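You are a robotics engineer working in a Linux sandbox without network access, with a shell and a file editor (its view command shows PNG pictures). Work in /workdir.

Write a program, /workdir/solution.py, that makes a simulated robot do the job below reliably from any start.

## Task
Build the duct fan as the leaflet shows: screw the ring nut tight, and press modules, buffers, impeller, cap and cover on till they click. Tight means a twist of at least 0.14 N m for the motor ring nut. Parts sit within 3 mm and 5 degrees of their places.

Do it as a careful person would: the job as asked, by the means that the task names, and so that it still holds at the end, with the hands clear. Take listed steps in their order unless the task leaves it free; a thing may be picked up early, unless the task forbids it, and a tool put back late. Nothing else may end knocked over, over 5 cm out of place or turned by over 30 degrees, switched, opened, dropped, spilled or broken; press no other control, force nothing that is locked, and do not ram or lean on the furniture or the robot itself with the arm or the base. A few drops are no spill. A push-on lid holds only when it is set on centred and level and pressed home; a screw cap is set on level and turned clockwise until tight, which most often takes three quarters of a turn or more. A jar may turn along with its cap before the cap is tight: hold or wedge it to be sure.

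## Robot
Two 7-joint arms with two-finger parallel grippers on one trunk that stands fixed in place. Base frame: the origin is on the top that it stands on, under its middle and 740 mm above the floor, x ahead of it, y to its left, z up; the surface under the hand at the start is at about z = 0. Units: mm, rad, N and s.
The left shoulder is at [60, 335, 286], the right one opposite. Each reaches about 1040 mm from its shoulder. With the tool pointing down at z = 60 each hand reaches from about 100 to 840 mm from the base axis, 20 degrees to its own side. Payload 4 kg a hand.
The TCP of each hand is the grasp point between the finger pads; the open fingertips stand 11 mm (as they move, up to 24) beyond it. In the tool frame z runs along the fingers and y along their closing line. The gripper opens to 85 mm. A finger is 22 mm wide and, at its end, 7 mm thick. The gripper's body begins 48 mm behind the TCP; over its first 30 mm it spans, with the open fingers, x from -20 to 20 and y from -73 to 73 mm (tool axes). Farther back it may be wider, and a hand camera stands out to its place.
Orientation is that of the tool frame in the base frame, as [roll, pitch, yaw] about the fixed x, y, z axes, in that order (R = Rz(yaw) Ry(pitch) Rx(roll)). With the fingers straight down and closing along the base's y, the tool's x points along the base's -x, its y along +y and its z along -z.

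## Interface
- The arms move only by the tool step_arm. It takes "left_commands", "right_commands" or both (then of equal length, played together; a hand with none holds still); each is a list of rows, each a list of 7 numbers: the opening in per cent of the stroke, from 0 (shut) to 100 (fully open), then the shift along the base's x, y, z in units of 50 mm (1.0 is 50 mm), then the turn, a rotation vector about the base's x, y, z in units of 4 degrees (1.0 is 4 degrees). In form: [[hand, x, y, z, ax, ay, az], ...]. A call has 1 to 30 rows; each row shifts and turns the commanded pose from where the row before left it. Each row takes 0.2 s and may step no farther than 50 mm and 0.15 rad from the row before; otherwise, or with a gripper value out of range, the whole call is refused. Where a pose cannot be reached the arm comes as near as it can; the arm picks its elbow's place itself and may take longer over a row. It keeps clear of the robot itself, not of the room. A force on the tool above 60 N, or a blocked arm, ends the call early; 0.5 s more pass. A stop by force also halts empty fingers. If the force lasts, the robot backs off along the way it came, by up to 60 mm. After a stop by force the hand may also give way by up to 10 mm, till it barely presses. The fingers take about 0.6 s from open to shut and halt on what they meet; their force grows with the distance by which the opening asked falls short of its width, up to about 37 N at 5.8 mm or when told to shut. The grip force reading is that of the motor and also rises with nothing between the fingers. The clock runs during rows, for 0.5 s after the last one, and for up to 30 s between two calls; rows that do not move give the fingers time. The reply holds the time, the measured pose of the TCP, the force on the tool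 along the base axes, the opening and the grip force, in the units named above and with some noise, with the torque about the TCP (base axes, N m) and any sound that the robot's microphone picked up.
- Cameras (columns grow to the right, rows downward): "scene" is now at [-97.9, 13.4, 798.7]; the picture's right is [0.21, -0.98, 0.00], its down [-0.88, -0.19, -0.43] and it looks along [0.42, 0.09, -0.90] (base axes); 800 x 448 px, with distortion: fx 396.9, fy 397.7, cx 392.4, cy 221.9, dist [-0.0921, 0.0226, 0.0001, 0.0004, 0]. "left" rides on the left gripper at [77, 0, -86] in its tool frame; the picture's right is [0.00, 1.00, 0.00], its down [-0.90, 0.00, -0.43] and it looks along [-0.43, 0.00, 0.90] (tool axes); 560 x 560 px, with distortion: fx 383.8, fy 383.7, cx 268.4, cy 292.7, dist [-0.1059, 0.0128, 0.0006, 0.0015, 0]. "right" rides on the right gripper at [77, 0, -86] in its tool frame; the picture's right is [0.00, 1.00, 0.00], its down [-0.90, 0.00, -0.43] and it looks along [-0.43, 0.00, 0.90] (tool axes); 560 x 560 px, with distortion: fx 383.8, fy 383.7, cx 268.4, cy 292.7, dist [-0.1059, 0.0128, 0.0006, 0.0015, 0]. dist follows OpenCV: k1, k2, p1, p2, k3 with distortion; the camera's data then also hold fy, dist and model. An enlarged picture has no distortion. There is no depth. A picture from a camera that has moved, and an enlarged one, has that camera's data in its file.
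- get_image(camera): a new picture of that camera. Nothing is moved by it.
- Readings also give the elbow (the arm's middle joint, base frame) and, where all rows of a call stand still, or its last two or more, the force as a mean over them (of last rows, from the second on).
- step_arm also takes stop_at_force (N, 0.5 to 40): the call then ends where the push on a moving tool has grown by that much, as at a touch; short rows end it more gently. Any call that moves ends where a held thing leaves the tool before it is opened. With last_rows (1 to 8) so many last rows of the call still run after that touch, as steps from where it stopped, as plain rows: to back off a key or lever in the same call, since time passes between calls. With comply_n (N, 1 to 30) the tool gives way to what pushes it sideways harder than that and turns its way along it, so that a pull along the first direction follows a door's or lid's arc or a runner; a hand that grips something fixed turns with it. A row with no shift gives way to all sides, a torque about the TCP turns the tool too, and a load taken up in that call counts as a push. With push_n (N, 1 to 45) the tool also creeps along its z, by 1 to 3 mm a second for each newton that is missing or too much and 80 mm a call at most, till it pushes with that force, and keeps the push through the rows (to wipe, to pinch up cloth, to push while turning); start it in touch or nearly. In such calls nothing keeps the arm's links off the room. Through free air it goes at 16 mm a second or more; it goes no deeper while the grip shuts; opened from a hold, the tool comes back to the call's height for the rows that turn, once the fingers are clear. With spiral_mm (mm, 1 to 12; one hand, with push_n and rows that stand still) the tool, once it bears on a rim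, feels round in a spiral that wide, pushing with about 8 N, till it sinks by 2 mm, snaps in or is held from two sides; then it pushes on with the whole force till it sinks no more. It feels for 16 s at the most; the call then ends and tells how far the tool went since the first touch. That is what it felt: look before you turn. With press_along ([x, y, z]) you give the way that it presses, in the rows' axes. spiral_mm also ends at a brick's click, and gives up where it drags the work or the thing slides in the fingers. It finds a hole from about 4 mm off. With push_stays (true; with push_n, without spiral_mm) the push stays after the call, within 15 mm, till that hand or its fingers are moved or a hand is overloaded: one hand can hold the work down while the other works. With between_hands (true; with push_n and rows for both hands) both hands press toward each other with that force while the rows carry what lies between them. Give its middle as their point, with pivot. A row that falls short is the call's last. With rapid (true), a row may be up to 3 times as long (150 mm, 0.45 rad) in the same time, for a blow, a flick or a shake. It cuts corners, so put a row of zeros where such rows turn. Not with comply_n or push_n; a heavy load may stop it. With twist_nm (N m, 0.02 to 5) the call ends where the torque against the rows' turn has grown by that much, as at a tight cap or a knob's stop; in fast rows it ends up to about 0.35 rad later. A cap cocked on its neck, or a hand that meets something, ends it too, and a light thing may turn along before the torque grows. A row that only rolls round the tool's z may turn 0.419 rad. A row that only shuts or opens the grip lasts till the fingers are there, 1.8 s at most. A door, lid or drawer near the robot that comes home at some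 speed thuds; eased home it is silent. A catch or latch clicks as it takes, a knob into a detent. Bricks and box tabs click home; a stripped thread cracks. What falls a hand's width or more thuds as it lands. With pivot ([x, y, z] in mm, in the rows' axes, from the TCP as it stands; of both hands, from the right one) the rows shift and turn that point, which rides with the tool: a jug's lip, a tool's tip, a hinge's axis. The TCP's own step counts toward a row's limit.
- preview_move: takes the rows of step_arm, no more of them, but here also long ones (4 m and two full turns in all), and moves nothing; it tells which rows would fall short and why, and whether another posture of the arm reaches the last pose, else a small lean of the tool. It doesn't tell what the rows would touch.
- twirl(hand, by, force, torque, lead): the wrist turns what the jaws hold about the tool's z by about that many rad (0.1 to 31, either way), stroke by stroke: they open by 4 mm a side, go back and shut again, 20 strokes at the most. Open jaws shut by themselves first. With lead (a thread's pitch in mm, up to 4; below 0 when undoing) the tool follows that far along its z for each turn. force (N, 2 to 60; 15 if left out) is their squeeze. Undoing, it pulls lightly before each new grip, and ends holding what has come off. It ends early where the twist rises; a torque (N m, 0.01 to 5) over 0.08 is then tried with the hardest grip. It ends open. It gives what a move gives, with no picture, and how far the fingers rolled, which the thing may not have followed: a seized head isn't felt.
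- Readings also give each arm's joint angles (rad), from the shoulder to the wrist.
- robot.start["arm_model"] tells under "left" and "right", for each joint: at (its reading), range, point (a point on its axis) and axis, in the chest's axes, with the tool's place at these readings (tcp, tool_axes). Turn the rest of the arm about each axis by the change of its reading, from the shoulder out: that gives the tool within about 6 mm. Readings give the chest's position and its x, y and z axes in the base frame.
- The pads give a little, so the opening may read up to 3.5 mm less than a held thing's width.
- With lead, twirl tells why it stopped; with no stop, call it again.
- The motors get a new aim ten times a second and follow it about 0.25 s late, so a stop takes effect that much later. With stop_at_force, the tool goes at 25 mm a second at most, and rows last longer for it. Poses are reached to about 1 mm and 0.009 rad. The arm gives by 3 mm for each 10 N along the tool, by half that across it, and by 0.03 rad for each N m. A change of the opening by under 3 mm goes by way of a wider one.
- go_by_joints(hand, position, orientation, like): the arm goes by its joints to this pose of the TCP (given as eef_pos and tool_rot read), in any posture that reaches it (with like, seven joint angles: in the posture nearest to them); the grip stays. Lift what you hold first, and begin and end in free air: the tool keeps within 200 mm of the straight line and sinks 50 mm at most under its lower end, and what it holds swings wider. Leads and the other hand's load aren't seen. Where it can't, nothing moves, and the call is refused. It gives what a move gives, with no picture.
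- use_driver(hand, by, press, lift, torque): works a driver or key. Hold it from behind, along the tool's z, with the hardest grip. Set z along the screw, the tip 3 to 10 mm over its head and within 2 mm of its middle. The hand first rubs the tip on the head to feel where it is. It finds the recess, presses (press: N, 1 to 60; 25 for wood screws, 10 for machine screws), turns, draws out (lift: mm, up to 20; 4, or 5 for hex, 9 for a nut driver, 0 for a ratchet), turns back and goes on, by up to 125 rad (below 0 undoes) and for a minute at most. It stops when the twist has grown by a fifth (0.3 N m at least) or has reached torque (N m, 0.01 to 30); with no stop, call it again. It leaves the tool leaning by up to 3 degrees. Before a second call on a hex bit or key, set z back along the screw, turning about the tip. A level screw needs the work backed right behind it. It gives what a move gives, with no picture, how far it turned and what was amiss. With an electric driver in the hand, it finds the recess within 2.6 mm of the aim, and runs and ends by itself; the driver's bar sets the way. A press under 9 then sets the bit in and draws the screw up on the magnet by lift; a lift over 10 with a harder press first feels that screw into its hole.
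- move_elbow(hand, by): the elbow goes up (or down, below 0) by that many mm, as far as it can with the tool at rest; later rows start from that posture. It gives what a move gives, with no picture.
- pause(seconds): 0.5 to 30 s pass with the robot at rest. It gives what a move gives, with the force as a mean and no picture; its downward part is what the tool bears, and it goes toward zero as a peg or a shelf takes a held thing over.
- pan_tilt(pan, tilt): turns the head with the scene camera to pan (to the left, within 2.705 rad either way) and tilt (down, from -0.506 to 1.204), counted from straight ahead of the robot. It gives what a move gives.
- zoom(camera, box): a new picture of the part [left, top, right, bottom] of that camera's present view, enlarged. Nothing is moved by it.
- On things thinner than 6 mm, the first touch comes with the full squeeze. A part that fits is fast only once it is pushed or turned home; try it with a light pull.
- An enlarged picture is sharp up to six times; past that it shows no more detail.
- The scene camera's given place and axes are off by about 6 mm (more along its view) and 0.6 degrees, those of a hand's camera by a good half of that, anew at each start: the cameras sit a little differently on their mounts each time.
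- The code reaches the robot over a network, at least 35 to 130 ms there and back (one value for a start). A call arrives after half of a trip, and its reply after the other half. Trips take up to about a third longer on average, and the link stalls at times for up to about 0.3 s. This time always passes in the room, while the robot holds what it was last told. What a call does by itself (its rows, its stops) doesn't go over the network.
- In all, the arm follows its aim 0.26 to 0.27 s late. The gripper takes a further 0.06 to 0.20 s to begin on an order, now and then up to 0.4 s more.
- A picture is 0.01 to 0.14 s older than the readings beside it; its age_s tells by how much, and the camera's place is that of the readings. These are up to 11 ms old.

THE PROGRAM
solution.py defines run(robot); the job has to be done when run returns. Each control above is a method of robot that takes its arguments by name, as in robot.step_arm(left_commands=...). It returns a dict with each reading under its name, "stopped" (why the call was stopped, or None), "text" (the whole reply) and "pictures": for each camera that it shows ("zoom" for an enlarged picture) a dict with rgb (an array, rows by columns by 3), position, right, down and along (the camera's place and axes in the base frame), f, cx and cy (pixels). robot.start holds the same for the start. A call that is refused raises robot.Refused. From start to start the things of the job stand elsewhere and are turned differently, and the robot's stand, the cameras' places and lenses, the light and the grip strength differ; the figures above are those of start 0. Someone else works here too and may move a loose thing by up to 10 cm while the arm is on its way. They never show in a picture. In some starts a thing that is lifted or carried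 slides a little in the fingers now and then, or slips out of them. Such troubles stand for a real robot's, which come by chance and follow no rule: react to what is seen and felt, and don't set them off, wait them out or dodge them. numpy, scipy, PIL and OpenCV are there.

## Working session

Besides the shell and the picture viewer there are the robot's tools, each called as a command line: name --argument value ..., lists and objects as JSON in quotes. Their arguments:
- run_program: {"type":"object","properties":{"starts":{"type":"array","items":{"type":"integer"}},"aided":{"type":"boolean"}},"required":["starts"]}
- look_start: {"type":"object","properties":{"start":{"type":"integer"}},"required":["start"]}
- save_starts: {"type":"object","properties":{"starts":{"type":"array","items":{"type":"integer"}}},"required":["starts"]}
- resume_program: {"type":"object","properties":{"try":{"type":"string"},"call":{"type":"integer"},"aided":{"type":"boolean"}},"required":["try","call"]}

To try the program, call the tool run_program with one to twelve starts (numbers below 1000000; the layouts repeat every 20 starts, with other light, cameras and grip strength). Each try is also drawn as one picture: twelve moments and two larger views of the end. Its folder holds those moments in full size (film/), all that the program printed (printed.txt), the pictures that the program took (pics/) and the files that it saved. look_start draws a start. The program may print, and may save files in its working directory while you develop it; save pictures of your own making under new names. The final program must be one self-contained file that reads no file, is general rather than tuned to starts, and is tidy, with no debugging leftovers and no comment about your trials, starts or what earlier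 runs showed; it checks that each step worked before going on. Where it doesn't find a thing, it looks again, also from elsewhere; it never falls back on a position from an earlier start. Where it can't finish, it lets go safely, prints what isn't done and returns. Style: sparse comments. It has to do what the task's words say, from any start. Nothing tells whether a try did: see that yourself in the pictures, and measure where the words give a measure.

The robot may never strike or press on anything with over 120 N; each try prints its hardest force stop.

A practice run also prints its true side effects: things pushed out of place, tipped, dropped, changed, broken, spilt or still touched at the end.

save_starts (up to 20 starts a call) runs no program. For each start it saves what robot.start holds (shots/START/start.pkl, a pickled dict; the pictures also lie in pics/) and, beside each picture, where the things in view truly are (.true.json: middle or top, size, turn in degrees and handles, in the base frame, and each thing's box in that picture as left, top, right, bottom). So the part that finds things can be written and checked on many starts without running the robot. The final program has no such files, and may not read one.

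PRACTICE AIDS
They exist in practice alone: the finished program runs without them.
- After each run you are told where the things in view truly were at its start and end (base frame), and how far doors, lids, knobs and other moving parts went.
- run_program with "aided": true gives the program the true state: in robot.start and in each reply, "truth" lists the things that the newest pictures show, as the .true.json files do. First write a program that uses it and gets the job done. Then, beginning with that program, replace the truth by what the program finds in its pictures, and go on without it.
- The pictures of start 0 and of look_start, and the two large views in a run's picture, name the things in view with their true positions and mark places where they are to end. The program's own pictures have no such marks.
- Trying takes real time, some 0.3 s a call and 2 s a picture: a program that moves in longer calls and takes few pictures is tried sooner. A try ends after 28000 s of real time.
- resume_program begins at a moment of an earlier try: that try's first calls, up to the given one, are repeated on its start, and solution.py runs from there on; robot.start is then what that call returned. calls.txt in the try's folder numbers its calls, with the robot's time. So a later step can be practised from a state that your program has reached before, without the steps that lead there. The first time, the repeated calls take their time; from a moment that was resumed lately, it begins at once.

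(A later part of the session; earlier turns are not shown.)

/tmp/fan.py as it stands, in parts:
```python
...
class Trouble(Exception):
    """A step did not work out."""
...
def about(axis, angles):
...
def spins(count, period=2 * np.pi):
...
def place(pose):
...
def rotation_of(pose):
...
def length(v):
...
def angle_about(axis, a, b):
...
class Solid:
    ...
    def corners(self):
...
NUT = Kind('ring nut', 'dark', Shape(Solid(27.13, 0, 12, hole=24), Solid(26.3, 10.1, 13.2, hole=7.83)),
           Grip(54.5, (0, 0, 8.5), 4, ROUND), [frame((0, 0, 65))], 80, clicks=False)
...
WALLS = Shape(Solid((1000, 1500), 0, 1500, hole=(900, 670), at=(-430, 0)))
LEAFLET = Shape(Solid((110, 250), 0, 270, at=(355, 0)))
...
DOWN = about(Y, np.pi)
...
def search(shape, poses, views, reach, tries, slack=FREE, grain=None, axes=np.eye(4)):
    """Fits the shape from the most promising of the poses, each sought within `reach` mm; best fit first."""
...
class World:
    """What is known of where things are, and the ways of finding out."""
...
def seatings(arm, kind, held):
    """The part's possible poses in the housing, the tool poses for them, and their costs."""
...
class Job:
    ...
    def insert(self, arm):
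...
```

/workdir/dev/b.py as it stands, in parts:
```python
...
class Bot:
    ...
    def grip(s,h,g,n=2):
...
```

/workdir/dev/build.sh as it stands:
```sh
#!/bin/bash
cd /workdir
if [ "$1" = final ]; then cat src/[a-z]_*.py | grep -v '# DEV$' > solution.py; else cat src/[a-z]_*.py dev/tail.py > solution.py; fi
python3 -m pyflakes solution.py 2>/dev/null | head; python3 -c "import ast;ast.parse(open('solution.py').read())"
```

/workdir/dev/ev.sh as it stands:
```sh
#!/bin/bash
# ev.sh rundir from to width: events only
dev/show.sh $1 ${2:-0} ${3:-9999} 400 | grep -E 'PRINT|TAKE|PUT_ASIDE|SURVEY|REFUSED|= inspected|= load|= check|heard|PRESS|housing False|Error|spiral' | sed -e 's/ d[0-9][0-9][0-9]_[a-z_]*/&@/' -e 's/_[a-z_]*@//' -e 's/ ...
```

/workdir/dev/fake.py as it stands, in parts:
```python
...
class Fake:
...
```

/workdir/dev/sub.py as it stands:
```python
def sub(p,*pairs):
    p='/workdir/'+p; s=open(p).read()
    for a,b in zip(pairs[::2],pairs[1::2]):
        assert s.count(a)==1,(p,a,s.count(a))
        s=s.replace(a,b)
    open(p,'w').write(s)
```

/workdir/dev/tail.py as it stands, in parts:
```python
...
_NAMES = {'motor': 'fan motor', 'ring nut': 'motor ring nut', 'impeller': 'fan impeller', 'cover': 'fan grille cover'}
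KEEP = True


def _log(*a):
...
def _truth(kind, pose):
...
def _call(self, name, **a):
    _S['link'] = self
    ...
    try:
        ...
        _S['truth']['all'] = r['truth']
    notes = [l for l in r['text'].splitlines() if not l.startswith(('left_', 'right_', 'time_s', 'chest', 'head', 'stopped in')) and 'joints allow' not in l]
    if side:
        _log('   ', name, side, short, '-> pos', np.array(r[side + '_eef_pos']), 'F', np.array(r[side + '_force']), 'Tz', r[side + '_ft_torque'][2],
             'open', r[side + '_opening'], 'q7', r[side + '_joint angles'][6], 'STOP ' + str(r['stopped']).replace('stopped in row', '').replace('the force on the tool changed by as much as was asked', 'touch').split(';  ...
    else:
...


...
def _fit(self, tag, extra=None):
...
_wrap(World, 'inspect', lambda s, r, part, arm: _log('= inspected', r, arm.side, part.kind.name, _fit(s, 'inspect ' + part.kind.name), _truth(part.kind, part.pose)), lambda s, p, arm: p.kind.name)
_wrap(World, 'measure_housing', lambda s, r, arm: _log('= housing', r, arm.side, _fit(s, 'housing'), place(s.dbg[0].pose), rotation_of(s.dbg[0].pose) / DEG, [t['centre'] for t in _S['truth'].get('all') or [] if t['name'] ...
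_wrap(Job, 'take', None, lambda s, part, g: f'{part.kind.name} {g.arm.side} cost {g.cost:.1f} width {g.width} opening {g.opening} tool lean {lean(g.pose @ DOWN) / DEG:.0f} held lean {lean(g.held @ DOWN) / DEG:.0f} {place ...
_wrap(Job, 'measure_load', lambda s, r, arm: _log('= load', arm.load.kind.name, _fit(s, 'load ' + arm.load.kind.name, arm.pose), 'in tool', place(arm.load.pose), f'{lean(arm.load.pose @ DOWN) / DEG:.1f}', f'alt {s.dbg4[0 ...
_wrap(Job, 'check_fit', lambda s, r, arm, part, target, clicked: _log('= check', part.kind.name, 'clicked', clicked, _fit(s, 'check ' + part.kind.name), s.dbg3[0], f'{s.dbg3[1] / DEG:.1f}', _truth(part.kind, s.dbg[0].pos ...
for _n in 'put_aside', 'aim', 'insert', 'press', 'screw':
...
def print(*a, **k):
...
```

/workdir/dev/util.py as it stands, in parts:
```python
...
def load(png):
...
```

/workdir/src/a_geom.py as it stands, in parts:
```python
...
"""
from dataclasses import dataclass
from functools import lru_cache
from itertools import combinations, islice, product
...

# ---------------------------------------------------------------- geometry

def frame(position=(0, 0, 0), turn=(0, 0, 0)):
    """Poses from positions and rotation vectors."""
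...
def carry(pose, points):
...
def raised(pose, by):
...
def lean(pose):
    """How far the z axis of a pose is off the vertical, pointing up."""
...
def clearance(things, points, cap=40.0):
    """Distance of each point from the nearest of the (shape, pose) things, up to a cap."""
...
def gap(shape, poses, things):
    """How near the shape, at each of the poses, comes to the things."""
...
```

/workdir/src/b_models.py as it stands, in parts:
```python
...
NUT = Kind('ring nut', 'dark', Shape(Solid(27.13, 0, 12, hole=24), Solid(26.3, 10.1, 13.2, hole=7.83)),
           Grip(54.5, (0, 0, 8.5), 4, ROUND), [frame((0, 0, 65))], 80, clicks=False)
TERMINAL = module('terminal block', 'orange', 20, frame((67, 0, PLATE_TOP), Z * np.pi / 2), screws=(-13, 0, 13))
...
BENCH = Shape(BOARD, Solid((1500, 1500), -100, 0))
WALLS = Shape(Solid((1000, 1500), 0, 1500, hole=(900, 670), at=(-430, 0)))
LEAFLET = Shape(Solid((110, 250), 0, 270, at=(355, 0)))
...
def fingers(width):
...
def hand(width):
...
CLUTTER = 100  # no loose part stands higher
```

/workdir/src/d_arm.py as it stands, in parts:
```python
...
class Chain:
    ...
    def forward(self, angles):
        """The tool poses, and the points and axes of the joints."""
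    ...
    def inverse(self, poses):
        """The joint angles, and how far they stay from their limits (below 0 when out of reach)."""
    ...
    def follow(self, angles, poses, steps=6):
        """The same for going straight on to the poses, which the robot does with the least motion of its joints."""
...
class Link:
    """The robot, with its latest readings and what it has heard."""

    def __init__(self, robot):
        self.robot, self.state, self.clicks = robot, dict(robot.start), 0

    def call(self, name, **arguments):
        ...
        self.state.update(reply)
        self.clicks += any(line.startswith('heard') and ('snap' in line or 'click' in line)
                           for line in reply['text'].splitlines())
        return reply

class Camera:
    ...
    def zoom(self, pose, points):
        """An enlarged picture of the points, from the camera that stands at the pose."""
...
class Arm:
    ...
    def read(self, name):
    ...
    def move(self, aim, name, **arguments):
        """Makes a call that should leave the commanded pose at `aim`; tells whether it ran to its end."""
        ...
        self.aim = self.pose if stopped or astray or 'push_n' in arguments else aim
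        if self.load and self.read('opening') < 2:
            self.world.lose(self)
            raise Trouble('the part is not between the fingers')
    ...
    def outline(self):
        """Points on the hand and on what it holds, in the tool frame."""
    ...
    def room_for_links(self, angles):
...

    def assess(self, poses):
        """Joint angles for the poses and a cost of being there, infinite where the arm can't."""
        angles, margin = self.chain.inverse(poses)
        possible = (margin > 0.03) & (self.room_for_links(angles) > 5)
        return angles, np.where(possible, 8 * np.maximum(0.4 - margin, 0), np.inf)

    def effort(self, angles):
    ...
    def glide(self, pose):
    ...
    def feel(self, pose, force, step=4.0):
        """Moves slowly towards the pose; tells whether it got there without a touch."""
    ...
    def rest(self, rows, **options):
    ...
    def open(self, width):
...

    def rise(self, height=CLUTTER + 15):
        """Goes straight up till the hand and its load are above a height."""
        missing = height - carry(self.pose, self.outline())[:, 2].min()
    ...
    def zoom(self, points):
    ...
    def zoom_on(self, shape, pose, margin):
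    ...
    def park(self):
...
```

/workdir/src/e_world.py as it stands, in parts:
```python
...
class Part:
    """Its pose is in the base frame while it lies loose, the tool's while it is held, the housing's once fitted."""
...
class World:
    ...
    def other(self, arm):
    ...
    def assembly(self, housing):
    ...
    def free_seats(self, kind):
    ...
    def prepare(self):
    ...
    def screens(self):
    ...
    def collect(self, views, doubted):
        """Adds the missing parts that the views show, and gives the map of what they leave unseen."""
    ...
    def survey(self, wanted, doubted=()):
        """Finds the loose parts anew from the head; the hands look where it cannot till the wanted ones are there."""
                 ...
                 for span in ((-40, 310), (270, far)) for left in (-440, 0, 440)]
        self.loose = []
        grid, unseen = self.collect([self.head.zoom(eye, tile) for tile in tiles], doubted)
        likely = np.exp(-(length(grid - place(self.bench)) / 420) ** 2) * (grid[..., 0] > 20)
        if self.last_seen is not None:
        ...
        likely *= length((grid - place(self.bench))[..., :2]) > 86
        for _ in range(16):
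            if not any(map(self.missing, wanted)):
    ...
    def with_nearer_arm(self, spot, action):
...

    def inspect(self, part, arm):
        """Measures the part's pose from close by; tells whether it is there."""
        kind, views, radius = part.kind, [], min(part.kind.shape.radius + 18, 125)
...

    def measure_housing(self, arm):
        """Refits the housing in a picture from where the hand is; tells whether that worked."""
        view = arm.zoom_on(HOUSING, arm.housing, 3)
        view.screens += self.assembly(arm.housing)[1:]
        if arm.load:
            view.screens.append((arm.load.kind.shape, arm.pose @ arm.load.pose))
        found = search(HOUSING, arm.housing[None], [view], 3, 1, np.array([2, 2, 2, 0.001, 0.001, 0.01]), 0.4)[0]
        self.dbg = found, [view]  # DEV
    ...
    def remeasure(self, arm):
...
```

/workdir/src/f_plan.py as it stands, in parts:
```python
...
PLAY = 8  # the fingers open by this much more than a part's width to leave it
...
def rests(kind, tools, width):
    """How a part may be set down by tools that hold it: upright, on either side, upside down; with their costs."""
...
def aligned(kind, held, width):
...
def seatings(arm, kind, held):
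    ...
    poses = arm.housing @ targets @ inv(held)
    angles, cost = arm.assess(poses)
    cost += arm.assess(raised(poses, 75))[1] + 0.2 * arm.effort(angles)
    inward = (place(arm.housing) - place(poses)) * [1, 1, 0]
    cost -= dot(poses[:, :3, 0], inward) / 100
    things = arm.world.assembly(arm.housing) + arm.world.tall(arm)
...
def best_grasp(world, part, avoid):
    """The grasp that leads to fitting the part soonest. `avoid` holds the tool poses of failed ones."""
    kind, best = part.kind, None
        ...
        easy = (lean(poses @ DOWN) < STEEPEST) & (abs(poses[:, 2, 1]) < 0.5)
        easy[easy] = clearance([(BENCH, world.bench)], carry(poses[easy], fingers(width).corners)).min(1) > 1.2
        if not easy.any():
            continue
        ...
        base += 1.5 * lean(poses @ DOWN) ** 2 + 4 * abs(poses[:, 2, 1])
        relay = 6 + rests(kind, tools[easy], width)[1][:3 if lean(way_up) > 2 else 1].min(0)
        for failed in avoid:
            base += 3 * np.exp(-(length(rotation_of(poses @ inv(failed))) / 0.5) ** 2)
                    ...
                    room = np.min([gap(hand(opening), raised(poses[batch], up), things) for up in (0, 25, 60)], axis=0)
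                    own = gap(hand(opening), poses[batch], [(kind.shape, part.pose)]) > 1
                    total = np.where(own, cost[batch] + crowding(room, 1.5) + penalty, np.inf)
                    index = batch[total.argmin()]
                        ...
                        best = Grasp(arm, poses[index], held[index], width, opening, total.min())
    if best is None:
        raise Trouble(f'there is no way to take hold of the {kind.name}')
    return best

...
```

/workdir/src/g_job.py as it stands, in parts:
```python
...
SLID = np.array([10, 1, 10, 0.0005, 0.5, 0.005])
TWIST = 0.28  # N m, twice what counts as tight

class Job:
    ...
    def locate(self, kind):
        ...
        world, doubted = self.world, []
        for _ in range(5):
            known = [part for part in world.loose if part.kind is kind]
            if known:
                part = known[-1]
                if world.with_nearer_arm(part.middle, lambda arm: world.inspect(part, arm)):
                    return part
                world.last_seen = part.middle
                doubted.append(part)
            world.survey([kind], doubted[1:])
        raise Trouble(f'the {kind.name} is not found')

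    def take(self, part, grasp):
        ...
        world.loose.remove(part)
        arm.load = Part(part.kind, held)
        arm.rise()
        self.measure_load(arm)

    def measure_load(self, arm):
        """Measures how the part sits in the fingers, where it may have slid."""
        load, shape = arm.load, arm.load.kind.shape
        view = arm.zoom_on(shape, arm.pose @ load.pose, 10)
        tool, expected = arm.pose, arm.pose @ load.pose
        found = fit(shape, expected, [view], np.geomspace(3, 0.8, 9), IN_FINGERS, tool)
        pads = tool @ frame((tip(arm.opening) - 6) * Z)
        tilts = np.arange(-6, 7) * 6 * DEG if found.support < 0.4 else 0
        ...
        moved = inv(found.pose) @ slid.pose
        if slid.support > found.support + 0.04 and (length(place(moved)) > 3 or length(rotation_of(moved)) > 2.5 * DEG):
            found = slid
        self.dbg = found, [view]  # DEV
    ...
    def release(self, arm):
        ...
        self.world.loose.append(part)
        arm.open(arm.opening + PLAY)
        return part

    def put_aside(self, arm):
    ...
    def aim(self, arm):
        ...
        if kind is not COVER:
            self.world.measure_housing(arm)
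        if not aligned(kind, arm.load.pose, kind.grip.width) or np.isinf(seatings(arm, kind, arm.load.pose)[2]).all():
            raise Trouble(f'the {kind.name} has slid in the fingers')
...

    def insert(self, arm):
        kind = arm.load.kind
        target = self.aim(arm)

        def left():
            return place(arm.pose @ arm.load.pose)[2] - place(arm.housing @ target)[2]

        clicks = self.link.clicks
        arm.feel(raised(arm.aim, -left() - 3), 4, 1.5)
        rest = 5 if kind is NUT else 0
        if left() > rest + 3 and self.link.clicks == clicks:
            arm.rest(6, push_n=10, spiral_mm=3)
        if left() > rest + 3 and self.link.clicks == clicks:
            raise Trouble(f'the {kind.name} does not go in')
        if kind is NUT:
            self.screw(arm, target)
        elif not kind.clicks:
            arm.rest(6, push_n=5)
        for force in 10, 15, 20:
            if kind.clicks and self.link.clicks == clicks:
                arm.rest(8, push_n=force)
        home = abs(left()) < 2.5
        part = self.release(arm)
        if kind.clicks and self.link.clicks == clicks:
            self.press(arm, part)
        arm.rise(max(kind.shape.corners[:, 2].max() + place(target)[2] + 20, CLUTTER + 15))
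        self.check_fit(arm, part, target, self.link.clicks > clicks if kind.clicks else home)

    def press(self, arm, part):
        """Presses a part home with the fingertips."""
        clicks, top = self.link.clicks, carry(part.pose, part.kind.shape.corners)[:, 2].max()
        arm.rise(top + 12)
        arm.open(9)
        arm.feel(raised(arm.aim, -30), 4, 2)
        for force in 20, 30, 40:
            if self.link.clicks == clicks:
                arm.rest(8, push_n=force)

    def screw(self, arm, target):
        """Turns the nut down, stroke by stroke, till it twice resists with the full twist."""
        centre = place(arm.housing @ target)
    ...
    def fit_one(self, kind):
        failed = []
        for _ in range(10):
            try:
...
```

```bash
cd /workdir; export OMP_NUM_THREADS=1; python3 - <<'E'
import sys; sys.path.insert(0,'dev')
from sub import sub
sub('src/a_geom.py','''from dataclasses import dataclass
''','''import re
from dataclasses import dataclass
''',
'''# ---------------------------------------------------------------- geometry
''','''class Missing(Trouble):
    """A part is nowhere to be seen."""


# ---------------------------------------------------------------- geometry
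''')
sub('src/b_models.py','hole=(900, 670)','hole=(900, 648)',
'''[frame((0, 0, 65))], 80, clicks=False)''','''[frame((0, 0, 65))], 80, may_lie=True, clicks=False)''')
sub('src/d_arm.py',
'''    """The robot, with its latest readings and what it has heard."""

    def __init__(self, robot):
        self.robot, self.state, self.clicks = robot, dict(robot.start), 0
''','''    """The robot and its latest readings; `latched` tells whether the last latch heard took or let go."""

    def __init__(self, robot):
        self.robot, self.state, self.latched = robot, dict(robot.start), False
''',
'''        self.clicks += any(line.startswith('heard') and ('snap' in line or 'click' in line)
                           for line in reply['text'].splitlines())
''','''        for sound in re.findall('snap|click|pop', ' '.join(re.findall('heard:.*', reply['text']))):
            self.latched = sound != 'pop'
''',
'''        if self.load and self.read('opening') < 2:
''','''        if self.load and (self.read('opening') < 2 or 'left the tool' in str(stopped)):
''',
'''    def assess(self, poses):
        """Joint angles for the poses and a cost of being there, infinite where the arm can't."""
        angles, margin = self.chain.inverse(poses)
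        possible = (margin > 0.03) & (self.room_for_links(angles) > 5)
        return angles, np.where(possible, 8 * np.maximum(0.4 - margin, 0), np.inf)
''','''    def assess(self, poses, *onward):
        """Joint angles for the poses, and a cost of being there and going straight on; infinite where the arm can't."""
        states = [self.chain.inverse(poses)]
        for further in onward:
            states.append(self.chain.follow(states[-1][0], further))
        cost = 0
        for angles, margin in states:
            room = self.room_for_links(angles)
            strain = 8 * np.maximum(0.4 - margin, 0) + np.maximum(25 - room, 0) / 10
            cost += np.where((margin > 0.03) & (room > 5), strain, np.inf)
        return states[0][0], cost
''',
'''    def rise(self, height=CLUTTER + 15):
''','''    def twirl(self, by, **options):
        """Turns the held thing along its thread; gives how far, and whether it then resisted."""
        self.move(self.aim, 'twirl', hand=self.side, by=by, lead=1.5 * np.sign(by), **options)
        self.aim, self.asked = self.pose, self.opening if by > 0 else 0
        return abs(self.link.state['fingers rolled']), 'twist' in str(self.link.state['stopped'])

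    def rise(self, height=CLUTTER + 15):
''')
sub('src/f_plan.py',
'''    angles, cost = arm.assess(poses)
    cost += arm.assess(raised(poses, 75))[1] + 0.2 * arm.effort(angles)
''','''    angles, cost = arm.assess(raised(poses, 75), poses)
    cost += 0.2 * arm.effort(angles)
''',
'''        easy[easy] = clearance([(BENCH, world.bench)], carry(poses[easy], fingers(width).corners)).min(1) > 1.2
''','''        for opening in width, width + PLAY:
            easy[easy] = clearance([(BENCH, world.bench)], carry(poses[easy], hand(opening).corners)).min(1) > 1.2
''',
'''        relay = 6 + rests(kind, tools[easy], width)[1][:3 if lean(way_up) > 2 else 1].min(0)
''','''        relay = 6 + rests(kind, tools[easy], width)[1].min(0)
''',
'''            angles, cost = arm.assess(poses)
            lifts = lift_for(poses, fingers(width).corners) + kind.shape.radius / 2
            cost += base + arm.assess(raised(poses, lifts))[1] + 0.3 * arm.effort(angles)
''','''            angles, cost = arm.assess(raised(poses, lift_for(poses, hand(width).corners)), poses)
            cost += base + 0.3 * arm.effort(angles)
''',
'''                    own = gap(hand(opening), poses[batch], [(kind.shape, part.pose)]) > 1
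''','''                    own = gap(hand(opening), poses[batch], [(kind.shape, part.pose), (BENCH, world.bench)]) > 1
''',
'''    angles, cost = arm.assess(poses)
    cost += np.repeat(spot_cost[best], 12) + arm.assess(raised(poses, 110))[1] + 0.3 * arm.effort(angles)
''','''    angles, cost = arm.assess(raised(poses, lift_for(poses, arm.outline())), poses)
    cost += np.repeat(spot_cost[best], 12) + 0.3 * arm.effort(angles)
''')
E
sed -n 1,200p dev/fake.py | head -80; ls dev
```

```text
"""kinematic stand-in for dry runs"""
import pickle, json, glob, numpy as np
from scipy.spatial.transform import Rotation
class Fake:
    class Refused(Exception): pass
    def __init__(s,n):
        s.start=pickle.load(open(f'/workdir/shots/{n}/start.pkl','rb')); t=json.load(open(glob.glob(f'/workdir/shots/{n}/pics/*scene.true.json')[0]))
        s.start['truth']=t if isinstance(t,list) else t['things']; s.st=dict(s.start); s.n=0
    def pan_tilt(s,pan,tilt): s.st['head pan, tilt']=[pan,tilt]; return s.st
    def get_image(s,camera): return s.st
    def zoom(s,camera,box): return dict(s.st,pictures={'zoom':s.start['pictures'][camera]})
    def go_by_joints(s,hand,position,orientation,like):
        s.st['time_s']+=round(1+1.5*abs(np.subtract(like,s.st[hand+'_joint angles'])).max(),1); s.n+=1
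        s.st.update({hand+'_eef_pos':position,hand+'_tool_rot':orientation,hand+'_joint angles':np.round(like,2)}); return s.st
an_elbow.py
an_elbow2.py
an_elbow3.py
b.py
base0.py
base1.py
build.sh
cal16.pkl
cal16b.pkl
cals.pkl
dims.py
e1.py
e2.py
e3.py
e4.py
e5.py
e6.py
e6b.py
e7.py
e8.py
e9.py
ef.py
ev.sh
exp_elbow.py
fake.py
fits.pkl
fits_m1.pkl
fits_m2.pkl
g1.py
g2.py
g3.py
g4.py
g5.py
gather.py
kin0.py
kin1.py
last.sh
lib.py
mont.py
mount16.pkl
show.sh
sub.py
t1.py
tail.py
tcal.py
tpart.py
tsurvey.py
util.py
```

```bash
cd /workdir; export OMP_NUM_THREADS=1; cp -r src src_020; python3 - <<'E'
import sys; sys.path.insert(0,'dev')
from sub import sub
s=open('src/g_job.py').read()
head=s[:s.index('    def insert(self, arm):')]
tail='''    def insert(self, arm):
        kind, link = arm.load.kind, self.link
        target = self.aim(arm)
        link.latched = False

        def missing():
            return place(arm.pose @ arm.load.pose)[2] - place(arm.housing @ target)[2]

        def is_in():
            return link.latched or missing() < (8.5 if kind is NUT else 3)

        arm.feel(raised(arm.aim, -missing() - 3), 4, 1.5)
        if kind is NUT and not is_in():
            arm.rest(6, push_n=6)
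        if not is_in():
            arm.rest(6, push_n=10, spiral_mm=3)
        if not is_in():
            self.lift(arm)
            raise Trouble(f'the {kind.name} does not go in')
        if kind is NUT:
            self.screw(arm)
        elif not link.latched:
            arm.rest(8, push_n=10 if kind.clicks else 5)
        felt_home = abs(missing()) < 2.5
        part = self.release(arm)
        seen_home = self.check_fit(arm, kind, target)
        for _ in range(2):
            if kind.clicks and seen_home and not link.latched:
                self.press(arm, kind, target)
                seen_home = self.check_fit(arm, kind, target)
        if not (kind is NUT or (link.latched if kind.clicks else felt_home and seen_home)):
            raise Trouble(f'the {kind.name} is not home')
        self.world.loose.remove(part)
        self.world.fitted.append(Part(kind, target))

    def press(self, arm, kind, target):
        """Presses a part home with the fingertips."""
        top = carry(arm.housing @ target, kind.shape.corners[:, 2].max() * Z)[0]
        heading = frame(top + tip(10) * Z, Z * angle_about(Z, Y, arm.aim[:3, 1])) @ DOWN
        arm.open(10)
        arm.glide(raised(heading, 14))
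        arm.feel(raised(heading, -4), 4, 2)
        for force in 15, 25, 40:
            if not self.link.latched:
                arm.rest(8, push_n=force)

    def screw(self, arm):
        """Turns the nut down till it twice resists with the full twist. One that jams or does not take is undone."""
        load, arm.load, total = arm.load, None, 0
        for _ in range(4):
            rolled, resisted = arm.twirl(25, torque=TWIST)
            total += rolled
            if resisted and rolled < 1 or total > 40:
                break
        if not (resisted and total > 13):
            arm.twirl(-min(total + 3, 31))
            if arm.read('opening') < NUT.grip.width + 4:
                arm.load = load
                self.lift(arm)
            else:
                self.world.loose.append(Part(NUT, arm.pose @ load.pose))
            raise Trouble('the ring nut does not get tight')
        arm.load = load

    def check_fit(self, arm, kind, target):
        """Rises from the part, and tells whether it is seen at its seat."""
        world = self.world
        arm.rise(max(carry(target, kind.shape.corners)[:, 2].max() + 20, CLUTTER + 15))
        if kind is not COVER:
            world.measure_housing(arm, [(kind.shape, arm.housing @ target)])
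        seat = arm.housing @ target
        view = arm.zoom_on(kind.shape, seat, 8)
        view.screens += world.assembly(arm.housing)
        yaws = spins(1) if kind.keyed or not kind.folds else spins(6, 2 * np.pi / kind.folds)
        found = search(kind.shape, seat @ yaws, [view], 4, 2, np.array([0.3, 0.3, 4, 0.02, 0.02, 0.3]), 0.6)[0]
        self.dbg = found, [view]  # DEV
        self.dbg3 = place(inv(seat) @ found.pose), lean(inv(seat) @ found.pose)  # DEV
        return found.support > 0.3 and length(place(found.pose) - place(seat)) < 6 and lean(found.pose) < 4 * DEG

    def recover(self):
        """Leaves both hands empty and in free air."""
        for arm in self.world.arms:
            if arm.load:
                self.put_aside(arm)
            arm.rise()

    def choose(self, kind, failed):
        """A part of the kind and a grasp for it; where there is no room for that, its nearest neighbour."""
        world = self.world
        part = self.locate(kind)
        grasp = best_grasp(world, part, failed)
        if grasp is None:
            world.loose.sort(key=lambda other: length(other.middle - part.middle))
            if len(world.loose) > 1 and world.loose[1].kind.shape.radius + 110 > length(world.loose[1].middle - part.middle):
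                part = world.loose[1]
                grasp = best_grasp(world, part, failed) if world.look_at(part) else None
        if grasp is None:
            raise Trouble(f'there is no way to take hold of the {kind.name}')
        return part, grasp

    def fit_one(self, kind):
        failed = []
        for _ in range(10):
            try:
                self.recover()
                part, grasp = self.choose(kind, failed)
                if kind is COVER:
                    self.world.remeasure(grasp.arm)
                failed.append(grasp.pose)
                self.take(part, grasp)
                failed.pop()
                if part.kind is kind and aligned(kind, grasp.arm.load.pose, grasp.width):
                    self.insert(grasp.arm)
                    return
            except Missing:
                raise
            except (Trouble, ValueError) as trouble:
                print(f'Trying again: {trouble}.')
        raise Trouble(f'the {kind.name} could not be fitted')

    def build(self):
        self.world.prepare()
        for kind in ORDER:
            while self.world.free_seats(kind):
                self.fit_one(kind)

    def withdraw(self):
        """Sets down what is held and takes the hands away."""
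        for _ in range(3 * (self.world.bench is not None)):
            try:
                self.recover()
                for arm in self.world.arms:
                    arm.park()
                return
            except Trouble as trouble:
                print(f'While withdrawing: {trouble}.')


def run(robot):
    job = Job(robot)
    try:
        job.build()
    except (Trouble, ValueError) as trouble:
        print(f'Stopped: {trouble}.')
    job.withdraw()
    undone = [kind.name for kind in ORDER if job.world.free_seats(kind)]
    print('Not fitted: ' + ', '.join(undone) if undone else 'The fan is built.')
'''
open('src/g_job.py','w').write(head+tail)
sub('src/g_job.py',
'''        for _ in range(5):
            known = [part for part in world.loose if part.kind is kind]
            if known:
                part = known[-1]
                if world.with_nearer_arm(part.middle, lambda arm: world.inspect(part, arm)):
                    return part
                world.last_seen = part.middle
                doubted.append(part)
            world.survey([kind], doubted[1:])
        raise Trouble(f'the {kind.name} is not found')
''','''        for attempt in range(5):
            if attempt or not any(part.kind is kind for part in world.loose):
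                world.survey([kind], doubted)
            for part in [part for part in reversed(world.loose) if part.kind is kind][:1]:
                if world.look_at(part):
                    return part
                world.loose.remove(part)
                if attempt:
                    doubted.append(part)
                else:
                    world.last_seen = part.middle
        raise Missing(f'the {kind.name} is not found')
''',
'''        arm.load = Part(part.kind, held)
        arm.rise()
        self.measure_load(arm)
''','''        arm.load = Part(part.kind, held)
        self.lift(arm)
        self.measure_load(arm)

    def lift(self, arm):
        """Takes the load up, but lets go of it if the housing would come along."""
        on_housing = carry(arm.pose @ arm.load.pose, arm.load.kind.shape.corners)[:, 2].min() > 50
        if on_housing and arm.load.kind is not MOTOR and not arm.feel(raised(arm.aim, 10), 3.2, 2):
            raise Trouble(f'the {self.release(arm).kind.name} sticks')
        arm.rise()
''',
'''        if slid.support > found.support + 0.04 and (length(place(moved)) > 3 or length(rotation_of(moved)) > 2.5 * DEG):
''','''        differs = found.support < 0.4 or length(place(moved)) > 3 or length(rotation_of(moved)) > 2.5 * DEG
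        if differs and slid.support > found.support + 0.04:
''',
'''        arm.open(arm.opening + PLAY)
        return part
''','''        arm.open(max(arm.asked, arm.opening + PLAY * (not arm.asked)))
        return part
''',
'TWIST = 0.28','TWIST = 0.28')
sub('src/f_plan.py','''    if best is None:
        raise Trouble(f'there is no way to take hold of the {kind.name}')
''','',
'''    """The grasp that leads to fitting the part soonest. `avoid` holds the tool poses of failed ones."""''',
'''    """The grasp that leads to fitting the part soonest, if any. `avoid` holds the tool poses of failed ones."""''')
sub('src/e_world.py',
'''        self.loose = []
        grid, unseen = self.collect([self.head.zoom(eye, tile) for tile in tiles], doubted)
''','''        earlier, self.loose = self.loose, []
        grid, unseen = self.collect([self.head.zoom(eye, tile) for tile in tiles], doubted)
        for part in earlier:
            if self.missing(part.kind) and all(length(part.middle - other.middle) > 25 for other in self.loose):
                self.loose.insert(0, part)
''',
'for _ in range(16):','for _ in range(10):',
'''    def inspect(self, part, arm):
''','''    def look_at(self, part):
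        return self.with_nearer_arm(part.middle, lambda arm: self.inspect(part, arm))

    def inspect(self, part, arm):
''',
'''    def measure_housing(self, arm):
        """Refits the housing in a picture from where the hand is; tells whether that worked."""
        view = arm.zoom_on(HOUSING, arm.housing, 3)
        view.screens += self.assembly(arm.housing)[1:]
        if arm.load:
            view.screens.append((arm.load.kind.shape, arm.pose @ arm.load.pose))
''','''    def measure_housing(self, arm, screens=()):
        """Refits the housing in a picture from where the hand is; tells whether that worked."""
        view = arm.zoom_on(HOUSING, arm.housing, 3)
        view.screens += [*self.assembly(arm.housing)[1:], *screens]
''')
sub('src/g_job.py','''            self.world.measure_housing(arm)
        if not aligned''','''            self.world.measure_housing(arm, [(kind.shape, arm.pose @ arm.load.pose)])
        if not aligned''')
sub('dev/tail.py',
'''lambda s, r, arm: _log('= housing\'''','''lambda s, r, arm, *a: _log('= housing\'''',
'''lambda s, r, arm, part, target, clicked: _log('= check', part.kind.name, 'clicked', clicked, _fit(s, 'check ' + part.kind.name), s.dbg3[0], f'{s.dbg3[1] / DEG:.1f}', _truth(part.kind, s.dbg[0].pose)))''',
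'''lambda s, r, arm, kind, target: _log('= check', kind.name, 'seen', r, 'latched', s.link.latched, _fit(s, 'check ' + kind.name), s.dbg3[0], f'{s.dbg3[1] / DEG:.1f}', _truth(kind, s.dbg[0].pose)))''',
"""    notes = [l for l in r['text'].splitlines() if not l.startswith(('left_', 'right_', 'time_s', 'chest', 'head', 'stopped in')) and 'joints allow' not in l]
""","""    notes = [l for l in r['text'].splitlines() if not l.startswith(('left_', 'right_', 'time_s', 'chest', 'head', 'stopped in', 'hardest press', 'stops so far', 'stopped:')) and 'joints allow' not in l]
    if r['time_s'] > LIMIT:
        raise KeyError('out of time')
""",
"KEEP = True\n","KEEP = True\nLIMIT = 2000\n",
"""'q7', r[side + '_joint angles'][6], """,
"""'q3/7', r[side + '_joint angles'][2], r[side + '_joint angles'][6], """)
E
sed -i 's/ Tz \[-0-9.\]\* open \[0-9.\]\* q7 \[-0-9.\]\*/ Tz [-0-9.]* open [0-9.]* q3.7 [-0-9.]* [-0-9.]*/' dev/ev.sh; sed -i "s/PRINT|TAKE/PRINT|leant|fingers rolled|TAKE/" dev/ev.sh; cat dev/ev.sh; dev/build.sh; cat dev/g5.py | head -40
```

```text
#!/bin/bash
# ev.sh rundir from to width: events only
dev/show.sh $1 ${2:-0} ${3:-9999} 400 | grep -E 'PRINT|leant|fingers rolled|TAKE|PUT_ASIDE|SURVEY|REFUSED|= inspected|= load|= check|heard|PRESS|housing False|Error|spiral' | sed -e 's/ d[0-9][0-9][0-9]_[a-z_]*/&@/' -e 's/_[a-z_]*@//' -e 's/t= *[0-9.]* //' -e 's/ ev -*[0-9]*//' -e 's/push_n: 10, spiral_mm: 3, 6 open 0 d \[0. 0. 0.\]/SPIRAL/' -e 's/(\(left\|right\) hand): it sank and bears again, or is held from two sides//' -e 's/the [a-z]* tool went since the first touch://' -e 's/ Tz [-0-9.]* open [0-9.]* q3.7 [-0-9.]* [-0-9.]*//' | cut -c1-${4:-190}
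import sys; sys.path.insert(0,'/workdir/dev')
from g1 import *
import g1,functools
from scipy.optimize import least_squares
x0=pickle.load(open('dev/cal16b.pkl','rb'))
@functools.lru_cache(200)
def hs(t): return housing(dict(zip(names,t)))
def fn(x,v):
    P,T,pol=hs(tuple(x[14:]))
    vis=np.ones(len(P),bool); vis[:80]=0; vis[400:480]=0
    return P,T,-pol,vis,x[:7] if v.hand=='right' else x[7:14]
for h in('right','left'):
    vs=[v for v in views if v.hand==h]; tg=[]; o=0 if h=='right' else 7
    for v in vs:
        sig=np.zeros(len(x0)); sig[o:o+3]=3; sig[o+3:o+6]=10
        y=fit(fn,x0,[v],sig,[5,5,4,4,3,3,3,3,2,2,2],scale=1.0); P,_,_,_,m=fn(y,v); tg.append(v.proj(P[::10],m))
    def res(y):
        z=x0.copy(); z[o:o+7]=y[:7]; z[14:17]=y[7:10]
        P,_,_,_,m=fn(z,vs[0]); P=P[::10]; c=P.mean(0); P=(P-c)@rv([y[11]/1e3,y[12]/1e3,0]).T+c+[0,0,y[10]]
        return np.concatenate([(v.proj(P,m)-t).ravel() for v,t in zip(vs,tg)]+[y[:7]/10,y[10:]])
    r=least_squares(res,np.r_[x0[o:o+7],x0[14:17],0,0,0]); print(h,r.x)
    print(r.fun[:-10].reshape(len(vs),-1,2).mean(1))
```

```bash
cd /workdir; export OMP_NUM_THREADS=1; python3 - <<'E'
import sys; sys.path.insert(0,'dev')
from sub import sub
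sub('src/g_job.py','arm.open(max(arm.asked, arm.opening + PLAY * (not arm.asked)))','arm.open(arm.opening + PLAY)',
'if attempt or not any(part.kind is kind for part in world.loose):','if attempt or world.missing(kind):')
E
dev/build.sh; cat > dev/tplan.py <<'E'
import sys; sys.path.insert(0,'/workdir/dev')
from lib import *
from fake import Fake
N={'motor': 'fan motor', 'ring nut': 'motor ring nut', 'impeller': 'fan impeller', 'cover': 'fan grille cover'}
def world_of(n):
    r=Fake(n); link=Link(r); w=World(link); T=r.start['truth']
    h=[t for t in T if t['name']=='fan housing'][0]['centre']; w.bench=w.housing=frame((h[0],h[1],0))
    for a in w.arms: a.housing=w.housing
    link.state['head pan, tilt']=[0,1.15]
    return w,T
if __name__=='__main__':
  for n in map(int,sys.argv[1:]):
    w,T=world_of(n); out=[]
    for arm in w.arms:
        held=frame((0,0,23))@DOWN
        tg,poses,cost=seatings(arm,NUT,held); i=cost.argmin()
        q=arm.chain.follow(arm.chain.inverse(raised(poses[i:i+1],75))[0],poses[i:i+1])[0]
        rooms=[]
        for sg in -1,1:
            qq=q
            for k in range(1,5): qq=arm.chain.follow(qq,poses[i:i+1]@about(Z,sg*k*0.45))[0]
            P=arm.chain.forward(qq)[1][0]
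            rooms.append((round(float(arm.room_for_links(qq)[0])),round(float(clearance([(WALLS,w.bench),(LEAFLET,w.bench)],P[3:4],400.)[0])),round(qq[0,2],2)))
        out.append(f'{arm.side} cost {cost.min():.1f} {rooms}')
    print(n,place(w.bench),*out)
E
timeout 300 python3 dev/tplan.py 0 1 2 3 4 5 7 8 14 15 18 19
```

```text
0 [325. 125.   0.] left cost 1.0 [(48, 400, np.float64(0.51)), (48, 400, np.float64(-0.51))] right cost 0.8 [(48, 397, np.float64(-0.47)), (48, 400, np.float64(0.48))]
1 [325.  25.   0.] left cost 0.7 [(48, 400, np.float64(0.51)), (48, 400, np.float64(-0.5))] right cost 0.7 [(48, 400, np.float64(-0.5)), (48, 400, np.float64(0.5))]
2 [325.  25.   0.] left cost 0.7 [(48, 400, np.float64(0.51)), (48, 400, np.float64(-0.5))] right cost 0.9 [(48, 400, np.float64(-0.5)), (48, 400, np.float64(0.5))]
3 [325. 225.   0.] left cost 3.1 [(48, 400, np.float64(0.52)), (48, 400, np.float64(-0.51))] right cost 0.6 [(48, 367, np.float64(-0.42)), (48, 400, np.float64(0.42))]
4 [325.  75.   0.] left cost 0.6 [(48, 400, np.float64(0.51)), (48, 400, np.float64(-0.5))] right cost 0.8 [(48, 400, np.float64(-0.49)), (48, 400, np.float64(0.49))]
5 [275. -25.   0.] left cost 0.7 [(48, 400, np.float64(0.5)), (48, 400, np.float64(-0.5))] right cost 0.9 [(48, 400, np.float64(-0.5)), (48, 400, np.float64(0.51))]
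7 [325. 125.   0.] left cost 1.1 [(48, 400, np.float64(0.51)), (48, 400, np.float64(-0.51))] right cost 0.7 [(48, 397, np.float64(-0.47)), (48, 400, np.float64(0.48))]
8 [325. 125.   0.] left cost 1.2 [(48, 400, np.float64(0.51)), (48, 400, np.float64(-0.51))] right cost 0.7 [(48, 397, np.float64(-0.47)), (48, 400, np.float64(0.48))]
14 [325. -25.   0.] left cost 0.7 [(48, 400, np.float64(0.5)), (48, 400, np.float64(-0.5))] right cost 0.8 [(48, 400, np.float64(-0.5)), (48, 400, np.float64(0.51))]
15 [ 275. -125.    0.] left cost 0.7 [(48, 400, np.float64(0.49)), (48, 400, np.float64(-0.48))] right cost 2.4 [(48, 400, np.float64(-0.51)), (48, 400, np.float64(0.52))]
18 [275. -25.   0.] left cost 0.7 [(48, 400, np.float64(0.51)), (48, 400, np.float64(-0.5))] right cost 0.8 [(48, 400, np.float64(-0.5)), (48, 400, np.float64(0.51))]
19 [325.  25.   0.] left cost 0.6 [(48, 400, np.float64(0.51)), (48, 400, np.float64(-0.5))] right cost 0.8 [(48, 400, np.float64(-0.5)), (48, 400, np.float64(0.5))]
```

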